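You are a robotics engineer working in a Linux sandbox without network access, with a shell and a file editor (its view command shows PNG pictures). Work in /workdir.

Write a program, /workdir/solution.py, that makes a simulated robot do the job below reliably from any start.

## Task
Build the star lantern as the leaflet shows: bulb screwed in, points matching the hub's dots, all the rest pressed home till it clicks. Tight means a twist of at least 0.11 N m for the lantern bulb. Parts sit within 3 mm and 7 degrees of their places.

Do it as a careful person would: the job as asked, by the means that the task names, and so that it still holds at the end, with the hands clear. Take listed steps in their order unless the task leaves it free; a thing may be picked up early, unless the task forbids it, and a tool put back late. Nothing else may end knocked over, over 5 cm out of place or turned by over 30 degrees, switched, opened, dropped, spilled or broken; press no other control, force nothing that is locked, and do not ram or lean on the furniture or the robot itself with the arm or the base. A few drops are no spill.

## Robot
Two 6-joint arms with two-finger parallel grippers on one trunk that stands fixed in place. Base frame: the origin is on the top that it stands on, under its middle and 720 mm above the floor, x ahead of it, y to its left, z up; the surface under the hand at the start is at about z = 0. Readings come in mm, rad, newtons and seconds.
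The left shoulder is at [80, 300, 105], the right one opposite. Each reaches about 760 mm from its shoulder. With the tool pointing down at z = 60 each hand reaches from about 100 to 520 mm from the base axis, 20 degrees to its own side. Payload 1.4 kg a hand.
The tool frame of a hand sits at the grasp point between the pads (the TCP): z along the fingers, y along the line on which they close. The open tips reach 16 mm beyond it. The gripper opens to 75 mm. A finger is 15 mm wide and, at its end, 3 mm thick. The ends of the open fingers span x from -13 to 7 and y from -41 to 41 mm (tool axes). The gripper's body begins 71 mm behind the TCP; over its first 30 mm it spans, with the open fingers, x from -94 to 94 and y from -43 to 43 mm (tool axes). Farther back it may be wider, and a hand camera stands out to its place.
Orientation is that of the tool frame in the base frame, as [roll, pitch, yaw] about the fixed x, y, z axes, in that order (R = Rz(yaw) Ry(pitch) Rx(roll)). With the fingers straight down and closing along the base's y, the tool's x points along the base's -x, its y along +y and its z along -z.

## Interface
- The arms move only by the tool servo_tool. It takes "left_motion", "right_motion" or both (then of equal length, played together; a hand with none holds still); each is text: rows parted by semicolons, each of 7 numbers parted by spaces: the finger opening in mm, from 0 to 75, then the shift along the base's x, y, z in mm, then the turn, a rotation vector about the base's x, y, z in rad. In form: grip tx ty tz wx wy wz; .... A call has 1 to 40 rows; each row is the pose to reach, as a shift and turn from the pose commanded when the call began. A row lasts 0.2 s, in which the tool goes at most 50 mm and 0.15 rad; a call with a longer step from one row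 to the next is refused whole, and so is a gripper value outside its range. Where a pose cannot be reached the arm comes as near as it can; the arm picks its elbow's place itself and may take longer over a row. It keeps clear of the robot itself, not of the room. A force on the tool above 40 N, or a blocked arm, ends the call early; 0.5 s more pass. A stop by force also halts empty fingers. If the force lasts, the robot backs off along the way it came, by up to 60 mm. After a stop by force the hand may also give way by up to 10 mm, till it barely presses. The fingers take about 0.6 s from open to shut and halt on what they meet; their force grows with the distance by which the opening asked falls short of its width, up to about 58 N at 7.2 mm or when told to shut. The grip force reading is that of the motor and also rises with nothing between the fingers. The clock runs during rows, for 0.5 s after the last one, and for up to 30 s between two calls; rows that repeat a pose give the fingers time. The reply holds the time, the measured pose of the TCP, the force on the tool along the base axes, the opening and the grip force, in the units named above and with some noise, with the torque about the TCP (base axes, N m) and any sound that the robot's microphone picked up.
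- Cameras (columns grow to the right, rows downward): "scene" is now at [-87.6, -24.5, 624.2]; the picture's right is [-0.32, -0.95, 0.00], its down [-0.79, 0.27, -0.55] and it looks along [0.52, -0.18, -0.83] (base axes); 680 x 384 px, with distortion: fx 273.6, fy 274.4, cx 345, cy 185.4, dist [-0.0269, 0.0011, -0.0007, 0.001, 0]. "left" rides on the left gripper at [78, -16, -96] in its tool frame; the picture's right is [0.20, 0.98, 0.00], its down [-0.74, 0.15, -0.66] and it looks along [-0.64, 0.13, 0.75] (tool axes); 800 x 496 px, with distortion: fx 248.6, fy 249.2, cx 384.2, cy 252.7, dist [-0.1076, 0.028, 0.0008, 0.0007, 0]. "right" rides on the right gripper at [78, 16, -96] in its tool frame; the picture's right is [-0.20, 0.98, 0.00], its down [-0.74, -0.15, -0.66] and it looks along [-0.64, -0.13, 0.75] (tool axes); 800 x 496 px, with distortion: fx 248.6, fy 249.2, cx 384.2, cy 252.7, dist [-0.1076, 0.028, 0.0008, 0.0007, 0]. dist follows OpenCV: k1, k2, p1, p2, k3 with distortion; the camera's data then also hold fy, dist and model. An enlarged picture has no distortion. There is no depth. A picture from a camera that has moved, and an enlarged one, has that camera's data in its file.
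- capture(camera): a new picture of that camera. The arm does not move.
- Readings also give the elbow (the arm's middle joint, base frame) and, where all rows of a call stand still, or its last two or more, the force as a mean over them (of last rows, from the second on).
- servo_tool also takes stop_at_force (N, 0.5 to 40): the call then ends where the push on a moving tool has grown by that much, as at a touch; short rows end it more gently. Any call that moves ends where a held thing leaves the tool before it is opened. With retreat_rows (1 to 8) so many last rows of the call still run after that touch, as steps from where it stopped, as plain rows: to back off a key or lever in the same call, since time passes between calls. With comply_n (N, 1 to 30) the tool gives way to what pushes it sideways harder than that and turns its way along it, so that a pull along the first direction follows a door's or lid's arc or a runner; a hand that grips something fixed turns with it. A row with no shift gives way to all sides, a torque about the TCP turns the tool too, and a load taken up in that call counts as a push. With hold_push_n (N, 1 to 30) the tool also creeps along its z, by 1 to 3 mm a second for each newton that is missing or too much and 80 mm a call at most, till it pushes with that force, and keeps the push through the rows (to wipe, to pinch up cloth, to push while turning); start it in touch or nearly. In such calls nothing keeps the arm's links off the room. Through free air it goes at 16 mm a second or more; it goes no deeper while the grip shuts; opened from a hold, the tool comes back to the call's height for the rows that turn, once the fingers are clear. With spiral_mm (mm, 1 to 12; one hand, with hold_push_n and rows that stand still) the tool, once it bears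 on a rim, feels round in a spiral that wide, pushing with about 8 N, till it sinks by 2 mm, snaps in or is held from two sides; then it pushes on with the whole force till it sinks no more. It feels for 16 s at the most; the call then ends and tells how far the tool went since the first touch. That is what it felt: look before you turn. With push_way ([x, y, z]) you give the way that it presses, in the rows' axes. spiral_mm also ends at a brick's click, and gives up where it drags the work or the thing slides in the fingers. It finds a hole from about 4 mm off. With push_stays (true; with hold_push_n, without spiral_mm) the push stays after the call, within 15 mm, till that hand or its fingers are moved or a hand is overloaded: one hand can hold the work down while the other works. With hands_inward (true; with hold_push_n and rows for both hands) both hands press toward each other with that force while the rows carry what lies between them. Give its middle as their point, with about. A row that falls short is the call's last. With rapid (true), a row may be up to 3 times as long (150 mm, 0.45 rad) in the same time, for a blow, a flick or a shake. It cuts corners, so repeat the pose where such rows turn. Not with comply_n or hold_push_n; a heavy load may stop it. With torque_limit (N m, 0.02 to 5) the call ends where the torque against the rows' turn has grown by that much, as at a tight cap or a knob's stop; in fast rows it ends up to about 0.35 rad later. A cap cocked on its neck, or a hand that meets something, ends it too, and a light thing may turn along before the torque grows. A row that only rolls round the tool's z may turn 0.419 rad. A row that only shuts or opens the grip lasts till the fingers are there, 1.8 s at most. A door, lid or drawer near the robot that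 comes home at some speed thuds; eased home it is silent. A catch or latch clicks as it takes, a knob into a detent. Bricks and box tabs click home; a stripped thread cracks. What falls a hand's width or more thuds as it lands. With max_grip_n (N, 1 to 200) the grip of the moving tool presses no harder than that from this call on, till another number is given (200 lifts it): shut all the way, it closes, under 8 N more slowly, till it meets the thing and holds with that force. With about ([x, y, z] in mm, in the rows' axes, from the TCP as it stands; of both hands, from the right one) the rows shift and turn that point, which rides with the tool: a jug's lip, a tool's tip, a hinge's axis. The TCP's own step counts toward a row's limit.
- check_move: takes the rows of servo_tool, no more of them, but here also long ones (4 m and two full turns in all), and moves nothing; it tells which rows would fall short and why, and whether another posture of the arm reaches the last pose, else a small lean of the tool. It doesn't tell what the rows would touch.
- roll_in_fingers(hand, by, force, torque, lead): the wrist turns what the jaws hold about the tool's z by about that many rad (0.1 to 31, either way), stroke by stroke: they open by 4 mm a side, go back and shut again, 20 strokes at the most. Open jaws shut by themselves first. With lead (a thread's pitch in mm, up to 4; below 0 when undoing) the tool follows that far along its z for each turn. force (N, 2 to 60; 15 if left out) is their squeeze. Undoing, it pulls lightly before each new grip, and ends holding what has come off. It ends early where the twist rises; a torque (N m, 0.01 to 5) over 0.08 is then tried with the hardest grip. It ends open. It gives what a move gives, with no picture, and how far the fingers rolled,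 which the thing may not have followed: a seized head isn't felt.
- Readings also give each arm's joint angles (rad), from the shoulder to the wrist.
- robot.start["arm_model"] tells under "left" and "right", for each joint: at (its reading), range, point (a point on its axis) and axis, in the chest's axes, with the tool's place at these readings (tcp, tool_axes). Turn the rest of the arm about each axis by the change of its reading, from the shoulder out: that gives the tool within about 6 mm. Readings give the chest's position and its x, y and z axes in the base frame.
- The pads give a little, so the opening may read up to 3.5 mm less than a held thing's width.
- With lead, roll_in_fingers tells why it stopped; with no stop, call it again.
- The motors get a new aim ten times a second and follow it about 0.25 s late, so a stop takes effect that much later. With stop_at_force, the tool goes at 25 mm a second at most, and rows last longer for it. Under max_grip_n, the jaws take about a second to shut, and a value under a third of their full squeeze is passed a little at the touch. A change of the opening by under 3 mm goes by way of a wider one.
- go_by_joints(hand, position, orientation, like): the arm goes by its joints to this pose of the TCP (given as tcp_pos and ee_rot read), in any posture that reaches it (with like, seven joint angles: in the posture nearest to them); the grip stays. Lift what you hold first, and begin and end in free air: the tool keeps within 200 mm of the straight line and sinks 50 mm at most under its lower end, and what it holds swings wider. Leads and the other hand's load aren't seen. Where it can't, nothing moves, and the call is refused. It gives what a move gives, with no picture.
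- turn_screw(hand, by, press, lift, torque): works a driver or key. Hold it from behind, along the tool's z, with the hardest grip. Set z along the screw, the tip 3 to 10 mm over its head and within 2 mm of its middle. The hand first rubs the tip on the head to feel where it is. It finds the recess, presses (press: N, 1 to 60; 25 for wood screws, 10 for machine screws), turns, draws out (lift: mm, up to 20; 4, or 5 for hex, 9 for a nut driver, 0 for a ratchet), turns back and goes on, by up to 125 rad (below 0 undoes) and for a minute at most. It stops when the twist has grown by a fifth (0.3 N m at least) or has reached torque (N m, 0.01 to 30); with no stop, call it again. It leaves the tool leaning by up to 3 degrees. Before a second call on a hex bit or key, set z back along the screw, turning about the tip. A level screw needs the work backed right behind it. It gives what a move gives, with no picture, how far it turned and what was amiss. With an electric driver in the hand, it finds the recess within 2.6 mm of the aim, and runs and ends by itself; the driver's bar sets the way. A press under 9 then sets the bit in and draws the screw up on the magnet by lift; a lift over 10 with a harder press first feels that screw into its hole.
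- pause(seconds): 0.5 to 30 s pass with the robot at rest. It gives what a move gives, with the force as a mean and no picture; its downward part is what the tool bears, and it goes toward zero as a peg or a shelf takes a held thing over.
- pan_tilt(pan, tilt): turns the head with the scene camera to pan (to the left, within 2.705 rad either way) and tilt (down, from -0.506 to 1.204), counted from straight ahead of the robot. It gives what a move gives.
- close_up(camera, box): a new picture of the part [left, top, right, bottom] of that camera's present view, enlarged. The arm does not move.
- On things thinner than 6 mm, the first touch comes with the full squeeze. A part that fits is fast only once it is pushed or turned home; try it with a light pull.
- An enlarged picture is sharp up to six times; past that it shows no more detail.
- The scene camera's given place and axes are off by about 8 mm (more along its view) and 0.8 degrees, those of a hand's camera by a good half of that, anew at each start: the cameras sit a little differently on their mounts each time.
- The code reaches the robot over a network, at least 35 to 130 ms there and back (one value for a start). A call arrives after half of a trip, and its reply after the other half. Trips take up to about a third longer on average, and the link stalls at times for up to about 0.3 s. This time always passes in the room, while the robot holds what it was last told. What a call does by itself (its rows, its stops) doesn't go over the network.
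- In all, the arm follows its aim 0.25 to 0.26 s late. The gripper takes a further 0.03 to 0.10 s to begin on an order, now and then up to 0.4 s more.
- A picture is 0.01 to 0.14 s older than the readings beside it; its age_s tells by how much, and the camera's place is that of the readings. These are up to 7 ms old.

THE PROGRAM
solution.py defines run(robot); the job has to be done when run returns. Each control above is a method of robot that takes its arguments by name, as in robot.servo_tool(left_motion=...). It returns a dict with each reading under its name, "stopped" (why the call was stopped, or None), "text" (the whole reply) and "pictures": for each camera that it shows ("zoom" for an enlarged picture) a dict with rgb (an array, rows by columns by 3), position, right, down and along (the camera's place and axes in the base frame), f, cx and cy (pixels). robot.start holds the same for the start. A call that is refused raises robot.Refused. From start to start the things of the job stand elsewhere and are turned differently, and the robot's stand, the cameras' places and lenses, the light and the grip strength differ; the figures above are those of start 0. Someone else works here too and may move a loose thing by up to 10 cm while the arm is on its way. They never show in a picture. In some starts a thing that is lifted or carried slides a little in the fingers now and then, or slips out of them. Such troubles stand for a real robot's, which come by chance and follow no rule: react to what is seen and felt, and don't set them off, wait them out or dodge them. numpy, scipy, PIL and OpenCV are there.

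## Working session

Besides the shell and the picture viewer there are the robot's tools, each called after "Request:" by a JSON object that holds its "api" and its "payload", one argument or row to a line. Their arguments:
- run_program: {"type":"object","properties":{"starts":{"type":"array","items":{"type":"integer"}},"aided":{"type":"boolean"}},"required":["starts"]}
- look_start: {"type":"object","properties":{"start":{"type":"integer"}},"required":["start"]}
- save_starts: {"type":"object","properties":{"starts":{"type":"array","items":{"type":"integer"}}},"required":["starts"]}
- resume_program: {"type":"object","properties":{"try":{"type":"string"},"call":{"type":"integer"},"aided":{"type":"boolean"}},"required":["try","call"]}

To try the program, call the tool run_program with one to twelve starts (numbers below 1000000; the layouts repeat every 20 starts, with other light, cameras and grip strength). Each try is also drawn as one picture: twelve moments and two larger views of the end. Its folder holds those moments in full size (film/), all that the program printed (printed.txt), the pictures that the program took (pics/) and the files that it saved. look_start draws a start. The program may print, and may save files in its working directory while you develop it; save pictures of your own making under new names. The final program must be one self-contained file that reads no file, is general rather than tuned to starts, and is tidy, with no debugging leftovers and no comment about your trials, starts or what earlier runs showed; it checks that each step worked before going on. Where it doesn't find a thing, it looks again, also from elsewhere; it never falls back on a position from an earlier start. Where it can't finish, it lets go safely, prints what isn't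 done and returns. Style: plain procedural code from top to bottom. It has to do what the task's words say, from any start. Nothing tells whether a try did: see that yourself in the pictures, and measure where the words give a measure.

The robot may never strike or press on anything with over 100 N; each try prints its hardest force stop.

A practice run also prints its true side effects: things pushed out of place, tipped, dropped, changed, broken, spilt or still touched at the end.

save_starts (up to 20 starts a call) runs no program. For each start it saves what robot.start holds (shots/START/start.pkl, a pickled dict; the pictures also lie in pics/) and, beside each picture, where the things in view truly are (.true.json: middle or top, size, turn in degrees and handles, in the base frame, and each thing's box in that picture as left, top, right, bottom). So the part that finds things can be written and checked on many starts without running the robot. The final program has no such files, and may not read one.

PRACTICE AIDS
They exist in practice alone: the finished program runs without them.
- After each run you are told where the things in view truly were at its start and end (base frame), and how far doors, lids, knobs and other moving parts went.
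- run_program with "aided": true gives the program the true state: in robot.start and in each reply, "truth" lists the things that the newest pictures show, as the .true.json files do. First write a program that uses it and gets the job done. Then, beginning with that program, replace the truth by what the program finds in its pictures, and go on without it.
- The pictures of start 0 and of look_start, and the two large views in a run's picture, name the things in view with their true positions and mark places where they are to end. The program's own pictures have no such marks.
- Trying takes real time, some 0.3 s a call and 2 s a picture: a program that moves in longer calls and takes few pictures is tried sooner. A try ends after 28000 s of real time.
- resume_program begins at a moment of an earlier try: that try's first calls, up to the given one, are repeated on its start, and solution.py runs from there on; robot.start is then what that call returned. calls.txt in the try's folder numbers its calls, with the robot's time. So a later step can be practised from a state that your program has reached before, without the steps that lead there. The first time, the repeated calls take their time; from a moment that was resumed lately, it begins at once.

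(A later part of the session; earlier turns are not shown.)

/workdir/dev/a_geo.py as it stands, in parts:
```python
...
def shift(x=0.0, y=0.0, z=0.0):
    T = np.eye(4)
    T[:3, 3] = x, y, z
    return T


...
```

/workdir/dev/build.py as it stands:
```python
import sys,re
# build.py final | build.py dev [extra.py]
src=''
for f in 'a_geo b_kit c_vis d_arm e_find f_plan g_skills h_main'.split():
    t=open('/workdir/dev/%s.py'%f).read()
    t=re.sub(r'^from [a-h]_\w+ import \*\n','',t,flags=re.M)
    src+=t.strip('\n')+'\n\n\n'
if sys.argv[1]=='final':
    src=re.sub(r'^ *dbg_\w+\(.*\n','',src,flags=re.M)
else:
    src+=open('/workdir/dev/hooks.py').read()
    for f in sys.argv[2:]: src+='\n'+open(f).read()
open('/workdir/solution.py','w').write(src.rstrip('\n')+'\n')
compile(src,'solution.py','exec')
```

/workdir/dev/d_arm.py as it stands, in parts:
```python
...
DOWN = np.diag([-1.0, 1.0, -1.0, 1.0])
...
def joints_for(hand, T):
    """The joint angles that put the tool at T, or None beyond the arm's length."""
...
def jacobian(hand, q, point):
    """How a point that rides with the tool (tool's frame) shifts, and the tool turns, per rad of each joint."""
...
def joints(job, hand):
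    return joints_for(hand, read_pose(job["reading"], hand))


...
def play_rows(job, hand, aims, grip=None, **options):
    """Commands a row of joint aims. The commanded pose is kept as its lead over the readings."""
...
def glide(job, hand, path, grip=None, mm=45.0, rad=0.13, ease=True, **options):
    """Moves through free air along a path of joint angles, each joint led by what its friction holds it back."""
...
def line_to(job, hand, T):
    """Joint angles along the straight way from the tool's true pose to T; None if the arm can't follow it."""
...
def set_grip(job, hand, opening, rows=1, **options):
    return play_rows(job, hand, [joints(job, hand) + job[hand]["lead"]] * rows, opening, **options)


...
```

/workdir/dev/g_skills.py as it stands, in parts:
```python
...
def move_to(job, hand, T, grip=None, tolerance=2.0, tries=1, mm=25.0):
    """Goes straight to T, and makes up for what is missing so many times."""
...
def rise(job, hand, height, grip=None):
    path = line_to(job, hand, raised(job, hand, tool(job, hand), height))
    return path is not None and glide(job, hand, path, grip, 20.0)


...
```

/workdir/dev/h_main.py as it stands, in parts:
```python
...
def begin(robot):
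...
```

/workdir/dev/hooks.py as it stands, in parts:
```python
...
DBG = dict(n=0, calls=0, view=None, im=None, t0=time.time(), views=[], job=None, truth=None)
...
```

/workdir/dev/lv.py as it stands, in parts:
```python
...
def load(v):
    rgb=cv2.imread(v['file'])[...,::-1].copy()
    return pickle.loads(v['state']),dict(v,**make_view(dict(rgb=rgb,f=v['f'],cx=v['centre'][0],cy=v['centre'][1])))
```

```bash
cd /workdir; cat dev/g_skills.py
```

```text
from f_plan import *
# ---------------------------------------------------------------- going places

def held_part(job, hand):
    return next((part for part in job["parts"] if part["state"] == "held" and part["hand"] == hand), None)


def miss(job, hand, T):
    """How far the fingertips are from where T wants them, a turn counting as it would at 40 mm."""
    now = tool(job, hand)
    return norm(apply(now, [0, 0, 12]) - apply(T, [0, 0, 12])) + 40 * norm(turn_of(T @ inv(now)))


def move_to(job, hand, T, grip=None, tolerance=2.0, tries=1, mm=25.0):
    """Goes straight to T, and makes up for what is missing so many times."""
    path = line_to(job, hand, T)
    if path is None or not glide(job, hand, path, grip, mm):
        return False
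    for _ in range(tries):
        if not tolerance < miss(job, hand, T) < 12 or not glide(job, hand, path[-1:]):
            break
    dbg_note("moved, off by", (tool(job, hand)[:3, 3] - T[:3, 3]).round(1), np.degrees(turn_of(tool(job, hand) @ inv(T))).round(1))
    return miss(job, hand, T) < 8


def rise(job, hand, height, grip=None):
    path = line_to(job, hand, raised(job, hand, tool(job, hand), height))
    return path is not None and glide(job, hand, path, grip, 20.0)


def travel(job, hand, goal, grip=None):
    """Takes the hand, with what it holds, by a free way to the goal (joint angles)."""
    part = held_part(job, hand)
    load = apply(part["pose"], MESH[part["kind"]]["points"]) if part else np.zeros((0, 3))
    path = None if goal is None else route(job, hand, goal, height_map(job, hand), load)
    if path is None or not glide(job, hand, path, grip):
        dbg_note("no way", hand, goal, path is None)
        return False
    return np.abs(joints(job, hand) - goal).max() < 0.06


def park(job, hand):
    goal = job[hand]["parking"]
    return np.abs(joints(job, hand) - goal).max() < 0.08 or travel(job, hand, goal)


def call_on(job, hand):
    """Gets the other hand out of this one's way."""
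    return park(job, HANDS[hand == "left"])


# ---------------------------------------------------------------- calibrating and searching

def star_mesh(job):
    return join(HUB, *(moved(MESH[part["kind"]], part["pose"]) for part in job["parts"] if part["state"] == "mounted"))


def find_hub(job):
    for place in ((330, -130), (330, 130), (330, -330), (330, 330), (200, 0), (480, 0)):
        for pose in find_in(job, scene_view(job, (*place, 0), 640), "hub"):
            view = look(job, "scene", pose[:3, 3], 80)
            fits = [fit_resting(job, view, "hub", pose @ spin("z", 72 * k), ()) for k in range(5)]
            pose, _, known = max(fits, key=lambda fit: fit[1])
            job["cal"][HUB_PLACE] = *pose[:2, 3], math.radians(yaw_of(pose))
            job["hub_found"] = True
            pose, _, known = refit(view, HUB, pose, 15, 1)
            learn_from_hub(job, view, inv(view["pose"]) @ pose, known)
            return True
    return False


def sight_fingers(job, hand):
    """Learns how the hand's camera sits, from where it sees the fingers."""
    mesh, half = finger_mesh(gap(job, hand)), gap(job, hand) / 2
    view = look(job, hand, apply(tool(job, hand), [[x, y, z] for x, z in ((0, 16), (7, -30)) for y in (-half, half)]), 18)
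    to_camera = inv(view["pose"]) @ tool(job, hand)
    guesses = [frame(np.array(offset)) @ to_camera for offset in [(0, 0, 0)] + [(x, y, 0) for x in (-4, 4) for y in (-4, 4)]]
    stiff = spread(8, 0.8)
    seen, quality, known = max((fit_pose(view, mesh, T, stiff, (30, 16, 8, 4), prior=to_camera) for T in guesses), key=lambda fit: fit[1])
    dbg_fit(view, mesh, seen, (), quality)
    if quality > 0.3:
        learn(job, view, lambda cal: inv(camera_pose(view, cal)) @ true_tool(hand, view["joints"], cal), seen, known, False)
    dbg_note("fingers", hand, "%.2f" % quality, job["cal"][SEAT[hand]][:3].round(1), np.degrees(job["cal"][SEAT[hand]][3:]).round(2))
    return quality > 0.3


def sight_hub(job, hand):
    """Learns the arm's errors from where its camera sees the hub."""
    H = hub_pose(job["cal"])
    view = look(job, hand, H[:3, 3], 95)
    covers = finger_cover(job, view) if view else []
    for _, pose in match(view, "hub", [H], 50, covers, level=False) if view else ():
        pose, quality, known = refit(view, HUB, pose, 10, 4, covers, (24, 14, 7, 4))
        dbg_note("hub", hand, "%.2f" % quality, (pose[:3, 3] - H[:3, 3]).round(1), np.degrees(turn_of(pose @ inv(H))).round(1))
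        if quality > 0.45:
            learn_from_hub(job, view, inv(view["pose"]) @ pose, known)
            return True
    return False


def viewpoint(job, hand, place, bearing, lean, back):
    """Joint angles from which the hand's camera sees a place from behind the fingers. bearing counts from the way in
    which the place lies from the shoulder; the hand stays back by so much, or by more if it can't reach."""
    heights = height_map(job, hand)
    way = place[:2] - shoulder(hand)[:2]
    heading = math.degrees(math.atan2(way[1], way[0]))
    for short in range(0, 300, 20):
        T = (shift(place[0], place[1], 115) @ spin("z", heading) @ shift(-short) @ spin("y", -lean) @ spin("z", bearing) @
             shift(-back) @ DOWN)
        q = true_joints(hand, T, job["cal"])
        points = apply(T, gripper_points(hand, 75, 75, 25))
        if joint_room(q) > 0.08 and clearance(heights, points) > 15 and off_upper_arm(hand, q, points) > 40:
            return q
    return None


def calibrate(job, hand):
    call_on(job, hand)
    sights = 0
    for k, (bearing, lean, back) in enumerate(((0, 20, 40), (60, 10, 20), (-60, 10, 20), (0, 0, 150), (-25, 30, 0), (25, 5, 80))):
        if sights < 4 and travel(job, hand, viewpoint(job, hand, hub_pose(job["cal"])[:3, 3], bearing, lean, back), 30 if k % 2 else 70):
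            if k < 2 or not job[hand]["seen"]:
                job[hand]["seen"] |= sight_fingers(job, hand)
            sights += sight_hub(job, hand)
    return sights >= 2 and job[hand]["seen"]


def search(job, kinds):
    """Looks over the table, with the head and then with the hands, till no part of these kinds is missing."""
    def done():
        return not any(missing(job, kind) > 0 for kind in kinds)

    H = hub_pose(job["cal"])
    for hand in HANDS:
        park(job, hand)
    for x, y in ((90, -170), (90, 230), (-170, -170), (-170, 230), (0, -430), (0, 470), (-250, -450), (280, 330)):
        if not done():
            take_stock(job, scene_view(job, apply(H, [x, y, 0]), 620))
    for back, bearing in ((130, 0), (40, 45), (40, -45)):
        for x, y in ((0, -350), (-100, -500), (120, -480), (-280, -480), (-200, -250), (110, -170), (0, 400), (-200, 350), (200, 300), (-200, 0)):
            place = apply(H, [x, y, 0])
            hand = min(HANDS, key=lambda arm: norm(place - shoulder(arm)))
            if not done() and call_on(job, hand) and travel(job, hand, viewpoint(job, hand, place, bearing, 10, back)):
                take_stock(job, look(job, hand, place, 170))
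    return done()


# ---------------------------------------------------------------- taking a part

SQUEEZE = 30


def sight_loose(job, hand, part):
    """Finds a loose part anew from above it. One that is not near its place any more is forgotten."""
    kind, place = part["kind"], middle_of(part["kind"], part["pose"])
    view = look(job, hand, place, RADIUS[kind] + 22)
    sure, pose = recognise(job, view, kind, place, 20, part) if view else (0, None)
    if sure < 0.5:
        view = look(job, hand, place, RADIUS[kind] + 130)
        pose = next(find_in(job, view, kind, part), None) if view else None
    if pose is None:
        job["parts"] = [other for other in job["parts"] if other is not part]
        return False
    part["pose"] = pose
    return True


def take(job, part, grasp):
    """Grips a loose part and lifts it. Gives False if it isn't in the hand; what was seen of it is then noted."""
    hand, kind, planned = grasp["hand"], part["kind"], part["pose"]
    above = raised(job, hand, grasp["goal"], 55)
    if not (call_on(job, hand) and travel(job, hand, true_joints(hand, above, job["cal"]), grasp["opening"])):
        job["failures"].append((hand, grasp["goal"]))
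        return False
    if not sight_loose(job, hand, part):
        return False
    change = part["pose"] @ inv(planned)
    rated = rate_pose(job, hand, part["pose"] @ grasp["tool"], grasp["width"], height_map(job, hand, part))
    dbg_note("seen from above", kind, (middle_of(kind, part["pose"]) - middle_of(kind, planned)).round(1), np.degrees(turn_of(change)).round(1))
    if rated is None or norm(turn_of(change)) > 0.25 or norm(rated[1][:3, 3] - grasp["goal"][:3, 3]) > 20:
        return False
    hold = inv(part["pose"]) @ rated[1]
    for height in (CLEAR_OF[kind], 0, 0):
        goal = shift(z=height) @ part["pose"] @ hold
        if not move_to(job, hand, goal, rated[2], tries=2):
            break
        view = look(job, hand, middle_of(kind, part["pose"]), RADIUS[kind] + 8)
        pose, quality, _ = fit_resting(job, view, kind, part["pose"], finger_cover(job, view), (20, 10, 5), 3.0)
        if quality < 0.3:
            break
        part["pose"] = pose
        off = apply(inv(tool(job, hand)) @ shift(z=height) @ pose @ hold, grasp["centre"]) - grasp["centre"]
        dbg_note("approach", height, "quality %.2f" % quality, "off", off.round(1))
        if height == 0 and (np.abs(off) < [2.2, 3.0, 1.8]).all():
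            return grip(job, hand, part, grasp)
    else:
        if move_to(job, hand, part["pose"] @ hold):
            return grip(job, hand, part, grasp)
    job["failures"].append((hand, grasp["goal"]))
    rise(job, hand, 45)
    return False


CLEAR_OF = {"bulb": 24, "battery": 17, "red point": 17, "yellow point": 17, "green point": 17, "ring": 18, "dome": 18,
            "tassel": 15, "loop": 13}


def grip(job, hand, part, grasp):
    seen = inv(tool(job, hand)) @ part["pose"]
    set_grip(job, hand, 0, max_grip_n=SQUEEZE)
    dbg_note("gripped", part["kind"], gap(job, hand), job["reading"][hand + "_grasp_force"])
    if not -4 < gap(job, hand) - grasp["width"] < 2.5:
        set_grip(job, hand, grasp["opening"])
        job["failures"].append((hand, grasp["goal"]))
        rise(job, hand, 45)
        return False
    centre = apply(grasp["hold"], grasp["centre"])
    at = apply(seen, centre)
    across = seen[:3, :3] @ grasp["hold"][:3, 1]
    if part["kind"] in ROUND:
        axis = seen[:3, 2]
        turn = turn_between(axis, axis * [1, 0, 1])
    else:
        turn = turn_between(across, [0, 1, 0])
    pose = shift(y=-at[1]) @ turned(seen, turn, at)
    part.update(state="held", hand=hand, pose=pose, gripped=pose, centre=centre, width=gap(job, hand))
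    rise(job, hand, 45)
    return still_held(job, part)


def lose(job, part):
    job["parts"] = [other for other in job["parts"] if other is not part]
    set_grip(job, part["hand"], 40 if part["width"] < 30 else 75)
    return False


def still_held(job, part):
    return gap(job, part["hand"]) > part["width"] - 4 or lose(job, part)


def sight_held(job, view, part):
    """Finds how the part sits in the fingers."""
    kind, T = part["kind"], tool(job, part["hand"])
    covers = finger_cover(job, view)
    pose, quality, _ = refit(view, MESH[kind], T @ part["gripped"], (2, 0.6, 1.5), (0.8, 2.5, 0.8), covers, (20, 10, 5), T, part["centre"])
    if quality < 0.4:
        at = apply(T @ part["gripped"], part["centre"])
        guesses = [turned(T @ part["gripped"], T[:3, 1] * a, at) for a in np.radians([0, -10, 10, -20, 20, -35, 35])]
        for _, guess in match(view, kind, guesses, 15, covers, level=False)[:2]:
            slid, better, _ = refit(view, MESH[kind], guess, (6, 1, 6), (1, 10, 1), covers, (24, 12, 6, 4), T, part["centre"])
            if better > quality + 0.1:
                pose, quality, part["gripped"] = slid, better, inv(T) @ slid
    part["pose"] = inv(T) @ pose if quality > 0.25 else part["pose"]
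    change = part["pose"] @ inv(part["gripped"])
    at = apply(part["gripped"], part["centre"])
    dbg_note("held", kind, "%.2f" % quality, (apply(change, at) - at).round(1), np.degrees(turn_of(change)).round(1))
    return quality > 0.25


def let_go(job, part, opening):
    hand = part["hand"]
    pose = pose_of(job, part)
    set_grip(job, hand, opening)
    part.update(state="loose", pose=pose)
    rise(job, hand, 40)


def put_down(job, part, put, goal):
    """Sets the held part down so that it rests at the goal."""
    hand, kind = part["hand"], part["kind"]
    if not travel(job, hand, true_joints(hand, raised(job, hand, goal @ inv(part["pose"]), 40), job["cal"])) or not still_held(job, part):
        return False
    sight_held(job, look(job, hand, middle_of(kind, pose_of(job, part)), RADIUS[kind] + 10), part)
    move_to(job, hand, shift(z=4) @ goal @ inv(part["pose"]))
    move_to(job, hand, shift(z=-1.5) @ goal @ inv(part["pose"]), tries=0, mm=8.0)
    let_go(job, part, put["opening"])
    return True


# ---------------------------------------------------------------- mounting a part

ENTRY = {"bulb": 9.3, "battery": 10, "red point": 7.5, "yellow point": 7.5, "green point": 7.5, "ring": 9, "dome": 16.5,
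         "tassel": 6, "loop": 6}
OVER = {"ring": 42, "dome": 40, "battery": 42}


def joint_of(kind):
    """The point of a part that has to meet its seat."""
    return np.array([-9.3, 0, 5.3] if "point" in kind else [0, 0, 0], float)


def sight_seat(job, hand, part, seat):
    """Sees the part and the star in one picture. Gives the star's pose, or None."""
    kind, H = part["kind"], hub_pose(job["cal"])
    own = apply(pose_of(job, part), MESH[kind]["points"][::3])
    view = look(job, hand, np.vstack([own, apply(H @ seat, joint_of(kind)) + [[x, y, 0] for x in (-28, 28) for y in (-28, 28)]]), 5)
    if view is None or (part["state"] == "held" and not sight_held(job, view, part)):
        return None
    star = star_mesh(job)
    covers = finger_cover(job, view) + [(MESH[kind], pose_of(job, part))]
    pose, quality, known = refit(view, star, job[hand].get("star_shift", np.eye(4)) @ H, 3, 0.6, covers, (24, 12, 6, 4), about=apply(seat, joint_of(kind)))
    dbg_note("star", "%.2f" % quality, (pose[:3, 3] - H[:3, 3]).round(1), np.degrees(turn_of(pose @ inv(H))).round(1))
    if quality < 0.35:
        return None
    return pose


def off_seat(job, part, star, seat):
    """How far a part is from its seat: the shift of its joint in the hub's axes, and the turn in degrees."""
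    pose, point = inv(star) @ pose_of(job, part), joint_of(part["kind"])
    turn = turn_between(seat[:3, 2], pose[:3, 2]) if part["kind"] in ROUND else turn_of(pose @ inv(seat))
    return apply(pose, point) - apply(seat, point), np.degrees(turn)


def line_up(job, part, seat):
    """Brings the held part just over its seat, by sight."""
    hand, kind = part["hand"], part["kind"]
    star = hub_pose(job["cal"])
    above = raised(job, hand, star @ seat @ inv(part["pose"]), OVER.get(kind, 35))
    if not travel(job, hand, true_joints(hand, above, job["cal"])) or not still_held(job, part):
        return None
    for k in range(5):
        star = sight_seat(job, hand, part, seat)
        if star is None:
            return None
        off, turn = off_seat(job, part, star, seat)
        dbg_note("line up", kind, off.round(2), turn.round(1))
        if k and norm(off[:2]) < 0.5 + 0.15 * k and norm(turn) < 2 and off[2] < ENTRY[kind] + 6:
            break
        move_to(job, hand, star @ shift(z=ENTRY[kind] + 3) @ seat @ inv(part["pose"]), tolerance=1.0, tries=1)
    return star


def press(job, hand, force, **options):
    before = tool(job, hand)
    play_rows(job, hand, [joints(job, hand) + job[hand]["lead"]] * 6, hold_push_n=force, push_way=[0, 0, -1], **options)
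    job[hand]["lead"] = np.zeros(6)
    dbg_note("pressed", (tool(job, hand)[:3, 3] - before[:3, 3]).round(1))


def mount(job, part, put, seat):
    hand, kind = part["hand"], part["kind"]
    for attempt in range(2):
        star = line_up(job, part, seat)
        if star is None:
            return False
        clicks = job["clicks"]
        press(job, hand, 8 if kind == "bulb" else 15, spiral_mm=3)
        star = sight_seat(job, hand, part, seat)
        if star is not None:
            off, turn = off_seat(job, part, star, seat)
            dbg_note("after press", kind, off.round(2), turn.round(1), job["clicks"] - clicks)
            if off[2] < ENTRY[kind] - 2 or job["clicks"] > clicks:
                break
        rise(job, hand, 20)
    if kind == "bulb":
        for _ in range(3):
            take_reading(job, job["robot"].roll_in_fingers(hand=hand, by=12, force=15, torque=0.14, lead=1.5))
            job[hand].update(grip=gap(job, hand), lead=np.zeros(6))
            if "twist" in job["reading"]["text"] or job["reading"]["stopped"]:
                break
    elif job["clicks"] == clicks:
        press(job, hand, 25)
    let_go(job, part, put["opening"])
    H = hub_pose(job["cal"])
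    view = look(job, hand, apply(H @ seat, MIDDLE[kind]), RADIUS[kind] + 35)
    star, _, _ = refit(view, star_mesh(job), H, 3, 0.6, finger_cover(job, view) + [(MESH[kind], H @ seat)], (24, 12, 6, 4))
    part["pose"], quality, _ = refit(view, MESH[kind], star @ seat, 3, 3, finger_cover(job, view) + [(star_mesh(job), star)], (24, 12, 6, 4))
    dbg_note("RESULT", kind, "%.2f" % quality, *(v.round(2) for v in off_seat(job, part, star, seat)), "clicks", job["clicks"] - clicks)
    part.update(state="mounted", pose=seat)
    return True
```

```bash
cd /workdir; cat dev/ov.py dev/lv.py dev/truth.py dev/t_plan.py dev/mont.py
```

```text
import sys,glob,cv2,numpy as np
# ov.py run n n n-n ...  -> pics/a.png
run=glob.glob('/workdir/runs/*'+sys.argv[1])[-1] if '/' not in sys.argv[1] else sys.argv[1]
ns=[]
for a in sys.argv[2:]:
    if '-' in a: x,y=map(int,a.split('-')); ns+=range(x,y+1)
    else: ns.append(int(a))
ims=[]
for n in ns:
    i=cv2.imread('%s/ov/%03d.jpg'%(run,n))
    if i is None: continue
    i=cv2.resize(i,None,fx=min(800/i.shape[1],499/i.shape[0]),fy=min(800/i.shape[1],499/i.shape[0])); i=cv2.copyMakeBorder(i,0,500-i.shape[0],0,800-i.shape[1],0); cv2.putText(i,str(n),(4,28),0,1,(0,255,255),2); ims.append(i)
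cols=1 if len(ims)==1 else 2 if len(ims)<=4 else 3 if len(ims)<=9 else 4
while len(ims)%cols: ims.append(ims[0]*0)
m=np.vstack([np.hstack(ims[i:i+cols]) for i in range(0,len(ims),cols)]); s=min(1,1500/m.shape[1])
cv2.imwrite('/workdir/pics/a.png',cv2.resize(m,None,fx=s,fy=s,interpolation=cv2.INTER_AREA))
import pickle,glob,builtins
for n in 'dbg_fit dbg_reading dbg_view'.split(): setattr(builtins,n,lambda *a:None)
builtins.dbg_note=lambda *a:print('   ',*a)
from g_skills import *
from dbg import draw,sheet
np.set_printoptions(suppress=True,linewidth=200,precision=2)
def views(run):
    d=glob.glob('/workdir/runs/*'+run)[-1]; V=pickle.load(open(d+'/views.pkl','rb')); F=sorted(glob.glob(d+'/pics/*zoom*.png'),key=lambda f:int(f.split('/')[-1].split('_')[0]))
    for v,f in zip(V,F): v['file']=f
    if len(F)!=len(V): print('pics',len(F),'views',len(V))
    return {v['n']:v for v in V}
def load(v):
    rgb=cv2.imread(v['file'])[...,::-1].copy()
    return pickle.loads(v['state']),dict(v,**make_view(dict(rgb=rgb,f=v['f'],cx=v['centre'][0],cy=v['centre'][1])))
import json,glob,numpy as np
def things(s):
    L=[]
    for f in sorted(glob.glob(f'/workdir/shots/{s}/pics/*.true.json')):
        for t in json.load(open(f))['things']:
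            if not any(u['name']==t['name'] and u.get('centre')==t.get('centre') for u in L): L.append(t)
    return L
import time,builtins,sys,pickle
from f_plan import *
from truth import things
NAME={'red star point':'red point','yellow star point':'yellow point','green star point':'green point','lantern bulb':'bulb','short battery':'battery','locking ring':'ring','lantern dome':'dome','tassel':'tassel','hanging loop':'loop'}
def world(s,sign=1):
    L=things(s); b=np.array([t for t in L if t['name']=='hanging loop'][0]['centre'])+[109,330,0]
    cal=np.zeros(41); cal[HUB_PLACE]=b[0]-2,b[1],0
    job=dict(cal=cal,parts=[],hub_found=True,failures=[],left={},right={})
    for t in L:
        if t['name'] in NAME:
            k=NAME[t['name']]; tilt=t['tilt']; A=spin('z',t['yaw']+90)
            if k=='tassel': A=A@(spin('y',-5)@spin('x',sign*tilt) if tilt>30 else spin('y',8))
            elif tilt>60: A=A@spin('y',90)
            c=t['centre']; T=shift(c[0],c[1],0)@resting(k,A); T=shift(z=-height_over_ground(job,k,T))@T
            job['parts'].append(dict(kind=k,pose=T,state='loose',truth=t))
    for h in HANDS: job[h]['parking']=choose_parking(job,h)
    return job
if __name__=='__main__':
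  for s in map(int,sys.argv[1:]):
    job=world(s); t=time.time(); out=[]
    for kind,seat in STEPS:
        c=[p for p in job['parts'] if p['kind']==kind and p['state']=='loose']
        if not c: out.append(kind[:3]+':?'); continue
        P=[(plan(job,p,seat),p) for p in c]; pl,p=min(P,key=lambda x:x[0]['cost'] if x[0] else 1e9)
        out.append('%s:%s'%(kind[:3],'%s%.0f%s'%(pl['pick']['hand'][0],pl['cost'],'' if pl['mounts'] else '*') if pl else 'NONE'+str((p['truth']['centre'],p['truth']['yaw'],p['truth']['tilt']))))
        p.update(state='mounted',pose=seat)
    print(s,job['cal'][38:40],[round(float(job[h]['parking'][0]),1) for h in HANDS],' '.join(out),'%.0fs'%(time.time()-t),flush=True)
import sys,cv2,numpy as np
# mont.py out cols scale files...
out,cols,sc=sys.argv[1],int(sys.argv[2]),float(sys.argv[3])
ims=[cv2.imread(f) for f in sys.argv[4:]]
H=max(i.shape[0] for i in ims);W=max(i.shape[1] for i in ims)
ims=[cv2.copyMakeBorder(i,0,H-i.shape[0],0,W-i.shape[1],cv2.BORDER_CONSTANT) for i in ims]
for i,f in zip(ims,sys.argv[4:]): cv2.putText(i,f.split('/')[-1][:-4],(4,18),0,0.6,(0,255,255),1)
while len(ims)%cols: ims.append(ims[0]*0)
m=np.vstack([np.hstack(ims[i:i+cols]) for i in range(0,len(ims),cols)])
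cv2.imwrite(out,cv2.resize(m,None,fx=sc,fy=sc,interpolation=cv2.INTER_AREA if sc<1 else cv2.INTER_CUBIC))
```

View /workdir/start0/pics/000_scene.png

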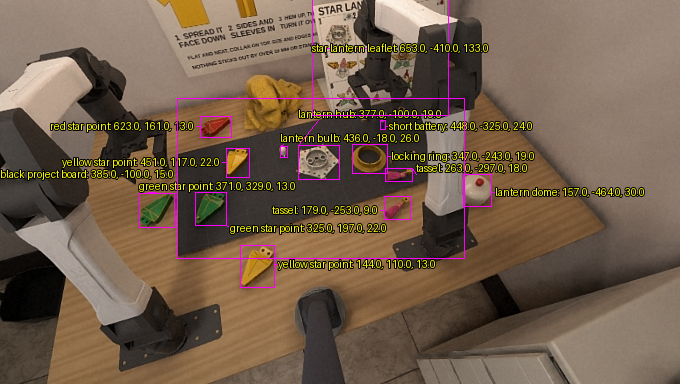

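```bash
cd /workdir; ls runs/010_start4; grep -v "recognise\|moved, off" runs/010_start4/log.txt | cut -c1-260 | tail -70; tail -5 runs/010_start4/calls.txt | cut -c1-300
```

```text
calls.txt
film
film.png
log.txt
ov
pics
printed.txt
solution.py
state_55.pkl
views.pkl
[8 13s p4] fingers left 0.85 [-1.2  1.3  4.7] [-0.    0.07 -0.49]
[9 13s p5] hub left 0.64 [ 8.4  8.8 -2.8] [ 0.2  1.6 -0.2]
[11 16s p6] fingers left 0.75 [-0.7  1.7  6. ] [ 0.3  -0.09 -0.27]
[12 16s p7] hub left 0.60 [ 0.8  0.6 -0.3] [-0.3 -0.1 -0.1]
[14 20s p8] hub left 0.68 [-1.5  0.1  1. ] [ 0.6 -0.4 -0.4]
[16 23s p9] hub left 0.61 [ 2.3  4.2 -0.8] [ 0.3 -0.   0. ]
[19 32s p10] fingers right 0.87 [ 1.1  2.1 -4.3] [0.82 0.36 0.57]
[20 32s p11] hub right 0.61 [-6.1  9.6  2.5] [2.2 0.4 0.2]
[22 35s p12] fingers right 0.72 [ 1.   2.7 -3.7] [1.05 0.35 0.61]
[23 35s p13] hub right 0.66 [-0.   0.3 -0.7] [ 0.2 -0.4  0. ]
[25 40s p14] hub right 0.70 [ 0.1 -1.4 -1. ] [ 0.5 -0.1 -0.1]
[27 42s p15] hub right 0.58 [-1.1 -0.7 -1.4] [-0.2  0.3  0.3]
[55 58s p38] dome [ 389. -335.   39.] -1 0
[55 58s p38] ring [ 360. -194.   19.] 0 0
[55 58s p38] tassel [ 319. -487.   18.] 63 11
[55 58s p38] loop [ 226. -382.   30.] 0 1
[55 58s p38] battery [ 256. -292.   24.] 0 1
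[55 58s p38] battery [ 455. -221.   24.] 0 1
[55 58s p38] red point [400. 179.  22.] 99 1
[55 58s p38] green point [487. 325.  22.] -107 0
[55 58s p38] yellow point [290. 165.  23.] -26 3
[55 58s p38] yellow point [171. -25.  21.] 7 17
[55 58s p38] tassel [ 142. -280.   12.] -95 9
[55 58s p38] bulb [ 180. -115.   26.] 0 1
[55 58s p38] green point [131. 181.  15.] 154 6
[55 58s p38] CHECKPOINT bulb real 87
[55 58s p38] PLAN bulb right (18, 0, 0) 0 0.0 True [334. -53.  18.]
[57 62s p39] seen from above bulb [0.2 2.2 1.4] [-0.1 -0.   0.1]
[59 64s p40] approach 24 quality 0.73 off [-0.7  0.4  0.7]
[61 65s p41] approach 0 quality 0.54 off [-0.8  1.  -0.6]
[62 66s p41] gripped bulb 16.8 26.6
[65 72s p42] held bulb 0.51 [ 0.4 -0.2 -2. ] [-0.2 -0.1  0. ]
[65 72s p42] star 0.64 [-0.3 -1.4  0.3] [-0.3  0.1 -0. ]
[65 72s p42] line up bulb [-0.08  1.71 36.64] [-0.1  0.1  0. ]
[68 74s p43] held bulb 0.31 [-0.8 -0.5  0.7] [-0.3  4.4 -0. ]
[68 74s p43] star 0.61 [ 0.7 -0.7  0.8] [-0.3 -0.1 -0.1]
[68 74s p43] line up bulb [-0.01 -1.65  8.46] [-4.4 -0.9  0. ]
[71 76s p44] held bulb 0.40 [ 0.  -0.3 -1.6] [-0.4  0.3 -0. ]
[71 76s p44] star 0.61 [ 0.1 -0.1  0.8] [-0.1  0.  -0.1]
[71 76s p44] line up bulb [-0.04  0.23 13.16] [ 3.6  1.2 -0. ]
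[74 78s p45] held bulb 0.42 [-0.1 -0.3 -1.3] [-0.3  0.6  0.1]
[74 78s p45] star 0.63 [-1.2  0.6  0.3] [-0.4  0.   0.2]
[74 78s p45] line up bulb [ 1.59 -0.81 12.62] [ 0.2 -0.1  0. ]
[76 79s p46] held bulb 0.41 [-0.1 -0.3 -1.3] [-0.3  0.6  0. ]
[76 79s p46] star 0.63 [-1.4  0.9  0.3] [-0.3  0.   0.2]
[76 79s p46] line up bulb [ 0.86 -0.09 12.63] [ 0.2 -0.1  0. ]
[77 97s p46] TEXT None the right tool went since the first touch: [0.3, 0.0, -0.3] [0.5, 0.6, 0.7] [-2.3, 1.4, 13.6]
[77 97s p46] pressed [ 2.7 -0.1 -5.6]
[78 97s p47] held bulb 0.30 [ 0.9  0.2 -1.4] [-1.8  4.6  0. ]
[78 97s p47] star 0.62 [ 0.7  0.  -1.1] [-0.2  0.1 -0.2]
[78 97s p47] after press bulb [ 1.43 -2.38  8.73] [-4.9 -0.7  0. ] 0
[80 99s p47] END real 158
76 78.8 s close_up
77 96.7 s servo_tool
78 96.8 s close_up
79 98.2 s servo_tool
80 99.4 s servo_tool
```

```bash
cd /workdir; ls pics | head -50; python3 -c "
import json
d=json.load(open('shots/0/pics/000_scene.true.json'))
print(d.keys())
for t in d['things'][:20]: print(t)
"
```

```text
a.png
b.png
c.png
m.png
over0.png
over1.png
dict_keys(['time_s', 'things'])
{'name': 'red star point', 'centre': [623.0, 161.0, 13.0], 'size': [54.0, 91.0, 25.0], 'yaw': -161.0, 'tilt': 0, 'foot_top_z': [0.0, 25.0], 'box': [200, 116, 231, 137]}
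{'name': 'yellow star point', 'centre': [144.0, 110.0, 13.0], 'size': [54.0, 91.0, 25.0], 'yaw': 43.0, 'tilt': 0, 'foot_top_z': [0.0, 25.0], 'box': [240, 245, 274, 287]}
{'name': 'yellow star point', 'centre': [451.0, 117.0, 22.0], 'size': [54.0, 91.0, 25.0], 'yaw': 61.0, 'tilt': 0, 'foot_top_z': [9.0, 34.0], 'box': [226, 148, 249, 177]}
{'name': 'green star point', 'centre': [371.0, 329.0, 13.0], 'size': [54.0, 91.0, 25.0], 'yaw': -138.0, 'tilt': 0, 'foot_top_z': [0.0, 25.0], 'box': [139, 193, 174, 227]}
{'name': 'green star point', 'centre': [325.0, 197.0, 22.0], 'size': [54.0, 91.0, 25.0], 'yaw': 50.0, 'tilt': 0, 'foot_top_z': [9.0, 34.0], 'box': [195, 192, 226, 225]}
{'name': 'lantern bulb', 'centre': [436.0, -18.0, 26.0], 'size': [18.0, 18.0, 34.0], 'yaw': 175.0, 'tilt': 0, 'foot_top_z': [9.0, 43.0], 'box': [280, 146, 287, 157]}
{'name': 'short battery', 'centre': [448.0, -325.0, 24.0], 'size': [12.0, 12.0, 30.0], 'yaw': 150.0, 'tilt': 0, 'foot_top_z': [9.0, 39.0], 'box': [380, 120, 385, 129]}
{'name': 'short battery', 'centre': [347.0, -466.0, 24.0], 'size': [12.0, 12.0, 30.0], 'yaw': -100.0, 'tilt': 0, 'foot_top_z': [9.0, 39.0]}
{'name': 'locking ring', 'centre': [347.0, -243.0, 19.0], 'size': [98.0, 98.0, 20.0], 'yaw': 107.0, 'tilt': 0, 'foot_top_z': [9.0, 29.0], 'box': [352, 144, 387, 173]}
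{'name': 'lantern dome', 'centre': [157.0, -464.0, 30.0], 'size': [78.0, 78.0, 60.0], 'yaw': 166.0, 'tilt': 0, 'foot_top_z': [0.0, 60.0], 'box': [463, 174, 491, 206]}
{'name': 'tassel', 'centre': [179.0, -253.0, 9.0], 'size': [24.0, 72.0, 26.0], 'yaw': 22.0, 'tilt': 11, 'foot_top_z': [-9.0, 27.0], 'box': [384, 196, 410, 219]}
{'name': 'tassel', 'centre': [263.0, -297.0, 18.0], 'size': [24.0, 72.0, 26.0], 'yaw': 13.0, 'tilt': 81, 'foot_top_z': [2.0, 34.0], 'box': [385, 168, 412, 181]}
{'name': 'hanging loop', 'centre': [276.0, -430.0, 30.0], 'size': [24.0, 37.0, 10.0], 'yaw': -90.0, 'tilt': 0, 'foot_top_z': [25.0, 35.0]}
{'name': 'lantern hub', 'centre': [377.0, -100.0, 19.0], 'size': [118.0, 112.0, 20.0], 'yaw': -90.0, 'tilt': 0, 'foot_top_z': [9.0, 29.0], 'box': [298, 145, 339, 179]}
{'name': 'black project board', 'centre': [385.0, -100.0, 15.0], 'size': [760.0, 320.0, 30.0], 'yaw': -90.0, 'tilt': 0, 'foot_top_z': [0.0, 30.0], 'box': [177, 98, 464, 258]}
{'name': 'star lantern leaflet', 'centre': [653.0, -410.0, 133.0], 'size': [420.0, 193.0, 265.0], 'yaw': -90.0, 'tilt': 0, 'foot_top_z': [0.0, 265.0], 'box': [312, -15, 448, 115]}
```

```bash
cd /workdir; for r in 010_start18 010_start10 009_start18 009_start4; do echo == $r; grep -v "recognise\|moved, off\|held \|star \|fingers \|hub " runs/$r/log.txt | awk '/CHECKPOINT bulb/{f=1} f' | cut -c1-230 | head -42; done
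```

```text
== 010_start18
[93 96s p58] CHECKPOINT bulb real 143
[93 96s p58] PLAN bulb right (18, 0, 0) 0 0.0 True [ 341. -248.   18.]
[95 101s p59] seen from above bulb [-1.7  5.6  1.9] [-0.8 -0.8  0.3]
[98 103s p60] approach 24 quality 0.80 off [-0.9  1.6 -1.6]
[100 104s p61] approach 0 quality 0.69 off [-1.  -0.1  0. ]
[101 106s p61] gripped bulb 16.8 26.7
[104 112s p62] line up bulb [-4.58 -3.2  37.2 ] [-0.2  1.4  0. ]
[107 114s p63] line up bulb [-1.19 -0.16  6.88] [ 0.2  3.5 -0. ]
[110 116s p64] line up bulb [-1.99  0.93 13.88] [ 0.1 -2.5  0. ]
[113 118s p65] line up bulb [1.74 1.71 8.8 ] [ 0.9  2.  -0. ]
[115 119s p66] line up bulb [-1.64  0.07 15.23] [-0.9 -2.1  0. ]
[118 140s p66] TEXT None the right tool went since the first touch: [0.0, -0.1, -0.2] [1.3, 1.2, 1.4] [3.0, 2.6, 12.5]
[118 140s p66] pressed [-0.5 -1.4 -7.8]
[119 140s p67] after press bulb [ 0.14 -0.04  4.09] [ 0.5  0.8 -0. ] 0
[123 169s p68] RESULT bulb 0.66 [0.42 0.52 5.17] [ 0.   -0.16  0.  ] clicks 0
[123 169s p68] CHECKPOINT battery real 250
[123 169s p68] PLAN battery right (12, 0, 0) 0 0.1 True [ 341. -267.   14.]
[126 176s p69] seen from above battery [-0.3  4.1  0.7] [-0.1  0.5  0.4]
[129 178s p70] approach 17 quality 0.72 off [-0.2 -1.5 -0.2]
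[131 179s p71] approach 0 quality 0.68 off [-1.  -1.3  0.5]
[132 181s p71] gripped battery 10.9 27.7
[135 186s p72] line up battery [ 3.33 -4.93 43.93] [ 2.5 -0.5  0. ]
[138 188s p73] line up battery [-1.72  1.95 14.85] [-2.7  0.2  0. ]
[141 190s p74] line up battery [ 0.21  0.56 13.16] [-0.7 -0.1  0. ]
[142 208s p74] TEXT None the right tool went since the first touch: [0.2, -0.5, -0.4] [0.6, 0.2, 0.1] [2.8, 0.7, 10.7]
[142 208s p74] pressed [ 0.  -2.1 -5.9]
[143 208s p75] after press battery [3.2  2.93 8.93] [ 4.3 -4.9  0. ] 0
[146 211s p76] line up battery [-7.2  -8.75 27.07] [-2.2  2.7  0. ]
[149 213s p77] line up battery [-1.93 -3.44 12.36] [-1.9  0.7  0. ]
[152 215s p78] line up battery [-0.7  -0.78 12.39] [-0.3  0.2  0. ]
[155 217s p79] line up battery [-0.01 -1.12 12.67] [-0.2  0.1  0. ]
[157 218s p80] line up battery [ 0.01 -1.32 13.02] [-0.2 -0.1  0. ]
[160 238s p80] TEXT None the right tool went since the first touch: [0.0, -0.4, -0.6] [0.6, -0.9, 0.0] [1.5, -0.4, 12.2]
[160 238s p80] pressed [ 0.8 -2.2 -6.1]
[161 238s p81] after press battery [2.22 1.93 8.54] [ 5.6 -2.7  0. ] 0
[163 241s p81] pressed [ 1.2  1.2 -2.1]
[164 242s p81] TEXT stopped in row 1 (right hand): the force on the tool passed its limit at 40 N (the readings are from after the stop); the commanded pose is now the measured one stops so far: 1, the hardest at 40 N | stopped in
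[165 243s p81] TEXT None stops so far: 1, the hardest at 40 N [-0.8, 0.2, 0.1] [-0.3, 1.2, -2.9]
[166 243s p82] RESULT battery 0.62 [-1.21 -1.31  1.78] [-4.65  0.14  0.  ] clicks 0
[166 243s p82] CHECKPOINT battery real 386
[166 243s p82] PLAN battery right (12, 0, 0) 0 1.6 True [ 341. -230.   14.]
[167 247s p82] TEXT None stops so far: 1, the hardest at 40 N [0.5, 0.1, 0.1] [-0.3, 0.9, 0.1]
== 010_start10
[128 142s p83] CHECKPOINT bulb real 199
[128 142s p83] PLAN bulb right (18, 0, 0) 0 0.1 True [ 277. -102.   18.]
[161 163s p109] END real 238
== 009_start18
[18 21s p11] CHECKPOINT bulb real 33
[19 24s p11] TEXT None left joints allow a turn about the tool's z of: [2.269, -2.269] [3.2, -0.6, 2.9] [0.8, -1.2, 1.2]
[26 26s p17] PLAN bulb right (18, 0, 0) 0 0.0 True [ 336. -249.   18.]
[27 32s p17] TEXT None right joints allow a turn about the tool's z of: [3.665, -0.524] [2.1, -1.2, 2.2] [3.5, -1.5, 1.5]
[28 32s p18] seen from above bulb [-2.5 -2.5  0.7] [-1.4  1.6  0.1]
[29 34s p18] TEXT None right joints allow a turn about the tool's z of: [3.665, -0.524] [1.5, -1.7, 2.4] [2.0, -0.9, 2.9]
[30 34s p19] approach 24 quality 0.77 off [-1.7 -1.1  0.4]
[31 35s p19] TEXT None right joints allow a turn about the tool's z of: [3.491, -0.524] [2.3, -0.6, 2.3] [-1.7, -0.4, 1.5]
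[32 35s p20] approach 0 quality 0.65 off [-1.3 -1.   0.2]
[33 37s p20] TEXT None right joints allow a turn about the tool's z of: [3.491, -0.524] [1.3, -0.6, 2.0] [-6.2, 0.9, -0.1]
[33 37s p20] gripped bulb 16.8 26.4
[34 38s p20] TEXT None right joints allow a turn about the tool's z of: [3.491, -0.524] [2.4, -1.0, 2.1] [-0.8, -0.3, -2.5]
[35 41s p20] TEXT None right joints allow a turn about the tool's z of: [1.92, -2.269] [1.7, 0.1, 2.7] [4.8, 0.5, 0.9]
[36 41s p21] END real 61
== 009_start4
[18 23s p11] CHECKPOINT bulb real 33
[19 28s p11] TEXT None left joints allow a turn about the tool's z of: [2.269, -2.269] [4.3, 2.8, 2.3] [1.9, -1.8, 0.6]
[43 36s p32] PLAN bulb right (18, 0, 0) 0 0.0 True [337. -50.  18.]
[44 40s p32] TEXT None right joints allow a turn about the tool's z of: [1.222, -3.142] [1.0, 1.2, 1.1] [1.6, 1.2, 2.9]
[45 40s p33] seen from above bulb [-4.   6.9 -0.1] [ 1.  -0.2 -0.3]
[46 41s p33] TEXT None right joints allow a turn about the tool's z of: [1.222, -3.142] [1.0, 1.8, 1.3] [0.5, -0.2, 2.8]
[47 41s p34] approach 24 quality 0.73 off [0.8 0.5 1.2]
[48 43s p34] TEXT None right joints allow a turn about the tool's z of: [1.222, -3.142] [0.5, 1.7, 0.3] [-0.1, -0.1, 2.4]
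[49 43s p35] approach 0 quality 0.63 off [ 0.2 -0.5  0.3]
[50 44s p35] TEXT None right joints allow a turn about the tool's z of: [1.222, -3.142] [0.1, 1.5, 0.7] [1.9, 0.2, 2.7]
[50 44s p35] gripped bulb 16.8 26.4
[51 46s p35] TEXT None right joints allow a turn about the tool's z of: [1.222, -3.142] [0.6, 1.5, 1.5] [0.2, 0.3, -2.5]
[52 50s p35] TEXT None right joints allow a turn about the tool's z of: [3.491, -0.698] [1.9, 1.4, 0.8] [-6.4, -7.6, -2.3]
[53 50s p36] END real 79
```

```bash
cd /workdir; python3 dev/ov.py 010_start4 44 46 47 41
```

```text
(no output)
```

View /workdir/pics/a.png

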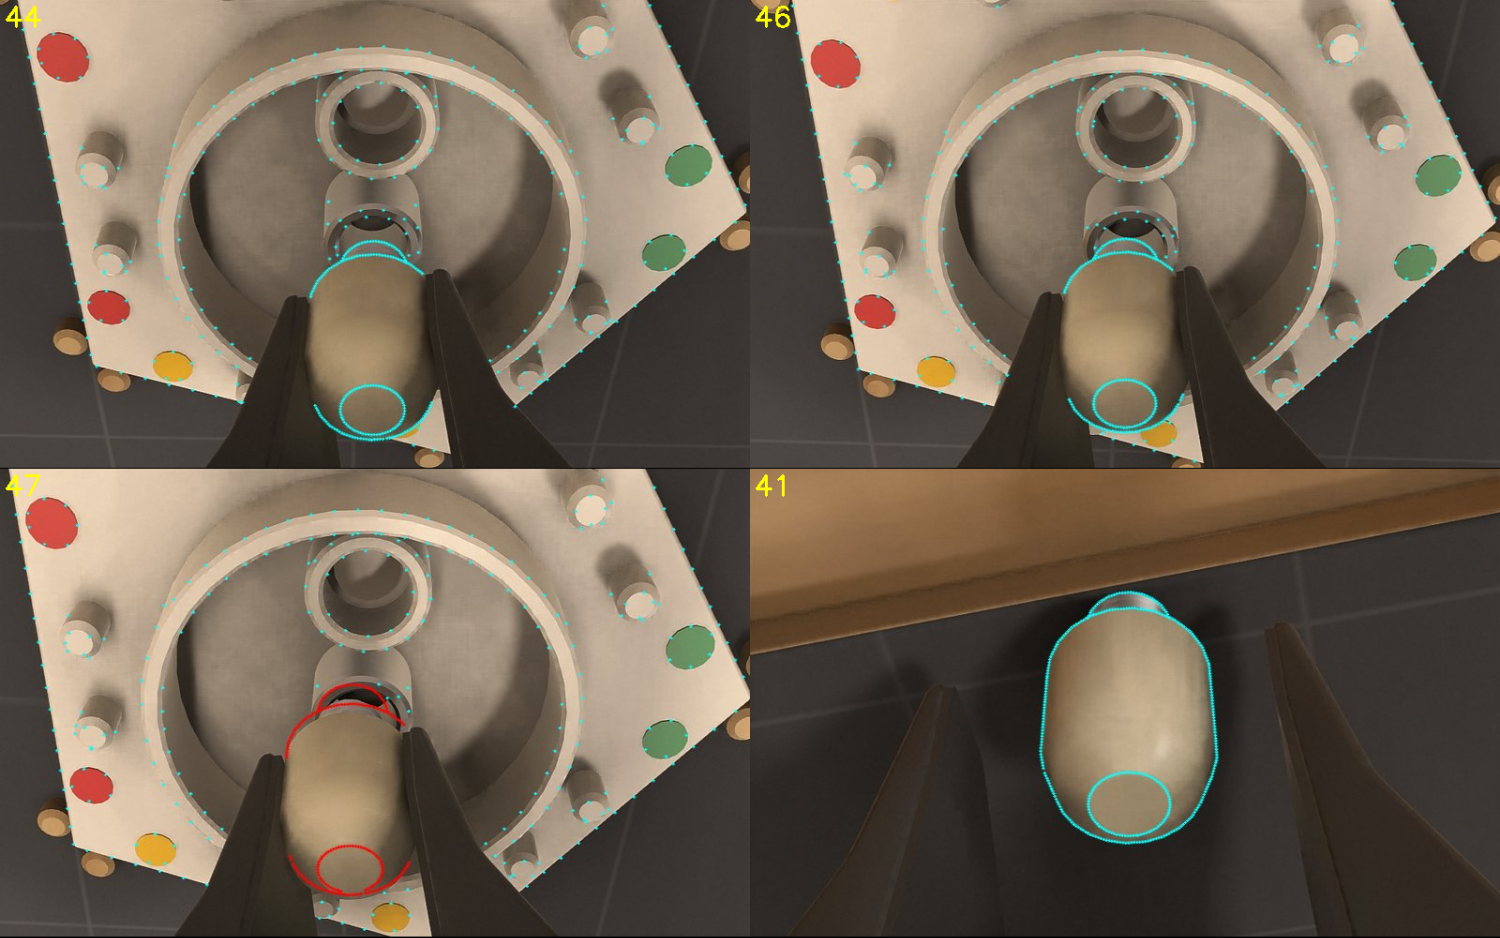

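```bash
cd /workdir; cat > dev/x2.py <<'EOF'
def dev_run(robot):
    job = begin(robot); DBG["job"] = job
    L = []
    def rec(tag, hand):
        r = job["reading"]
        L.append(dict(tag=tag, hand=hand, q=joints(job, hand), lead=job[hand]["lead"].copy(), F=np.array(r[hand + "_ft_force"]), M=np.array(r[hand + "_moment"]), text=r["text"]))
    K = np.array([80, 80, 80, 10, 10, 10.])
    for hand in ("left",):
        T = shift(330, 230, 50) @ DOWN
        move_to(job, hand, T, 0)
        set_grip(job, hand, 0, rows=3, max_grip_n=30)
        for z in (40, 35, 30, 27, 24, 21, 18, 15):
            glide(job, hand, line_to(job, hand, shift(330, 230, z) @ DOWN), mm=5) if z > 30 else play_rows(job, hand, [joints_for(hand, shift(330, 230, z) @ DOWN) + lead] * 3)
            if z > 30: lead = job[hand]["lead"].copy()
            rec("down %d" % z, hand)
        q0 = joints(job, hand)
        J = jacobian(hand, q0, [0, 0, 16])[:3] / 1000
        def load(F):
            a = joints(job, hand) + job[hand]["lead"]; b = q0 + J.T @ F / K
            play_rows(job, hand, list(np.linspace(a, b, 4)[1:]) + [b] * 3); rec("load %s" % F, hand)
        for f in (3, 6, 9, 12, 16, 20, 25, 30, 20, 10):
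            load([0, 0, -f])
        for F in ([3, 0, -15], [-3, 0, -15], [0, 3, -15], [0, -3, -15], [0, 0, -10], [6, 0, -10], [9, 0, -10], [12, 0, -10], [0, 0, -5], [0, 0, 0], [0, 0, 5]):
            load(F)
        rise(job, hand, 40); rec("up", hand)
        for a in (0.3, -0.3, 0.3):
            glide(job, hand, [joints(job, hand) + [0, 0, 0, 0, 0, a]]); set_grip(job, hand, 0, rows=3); rec("roll", hand)
    pickle.dump(L, open("L.pkl", "wb"))
EOF
python3 dev/build.py dev dev/x2.py
```

```text
(no output)
```

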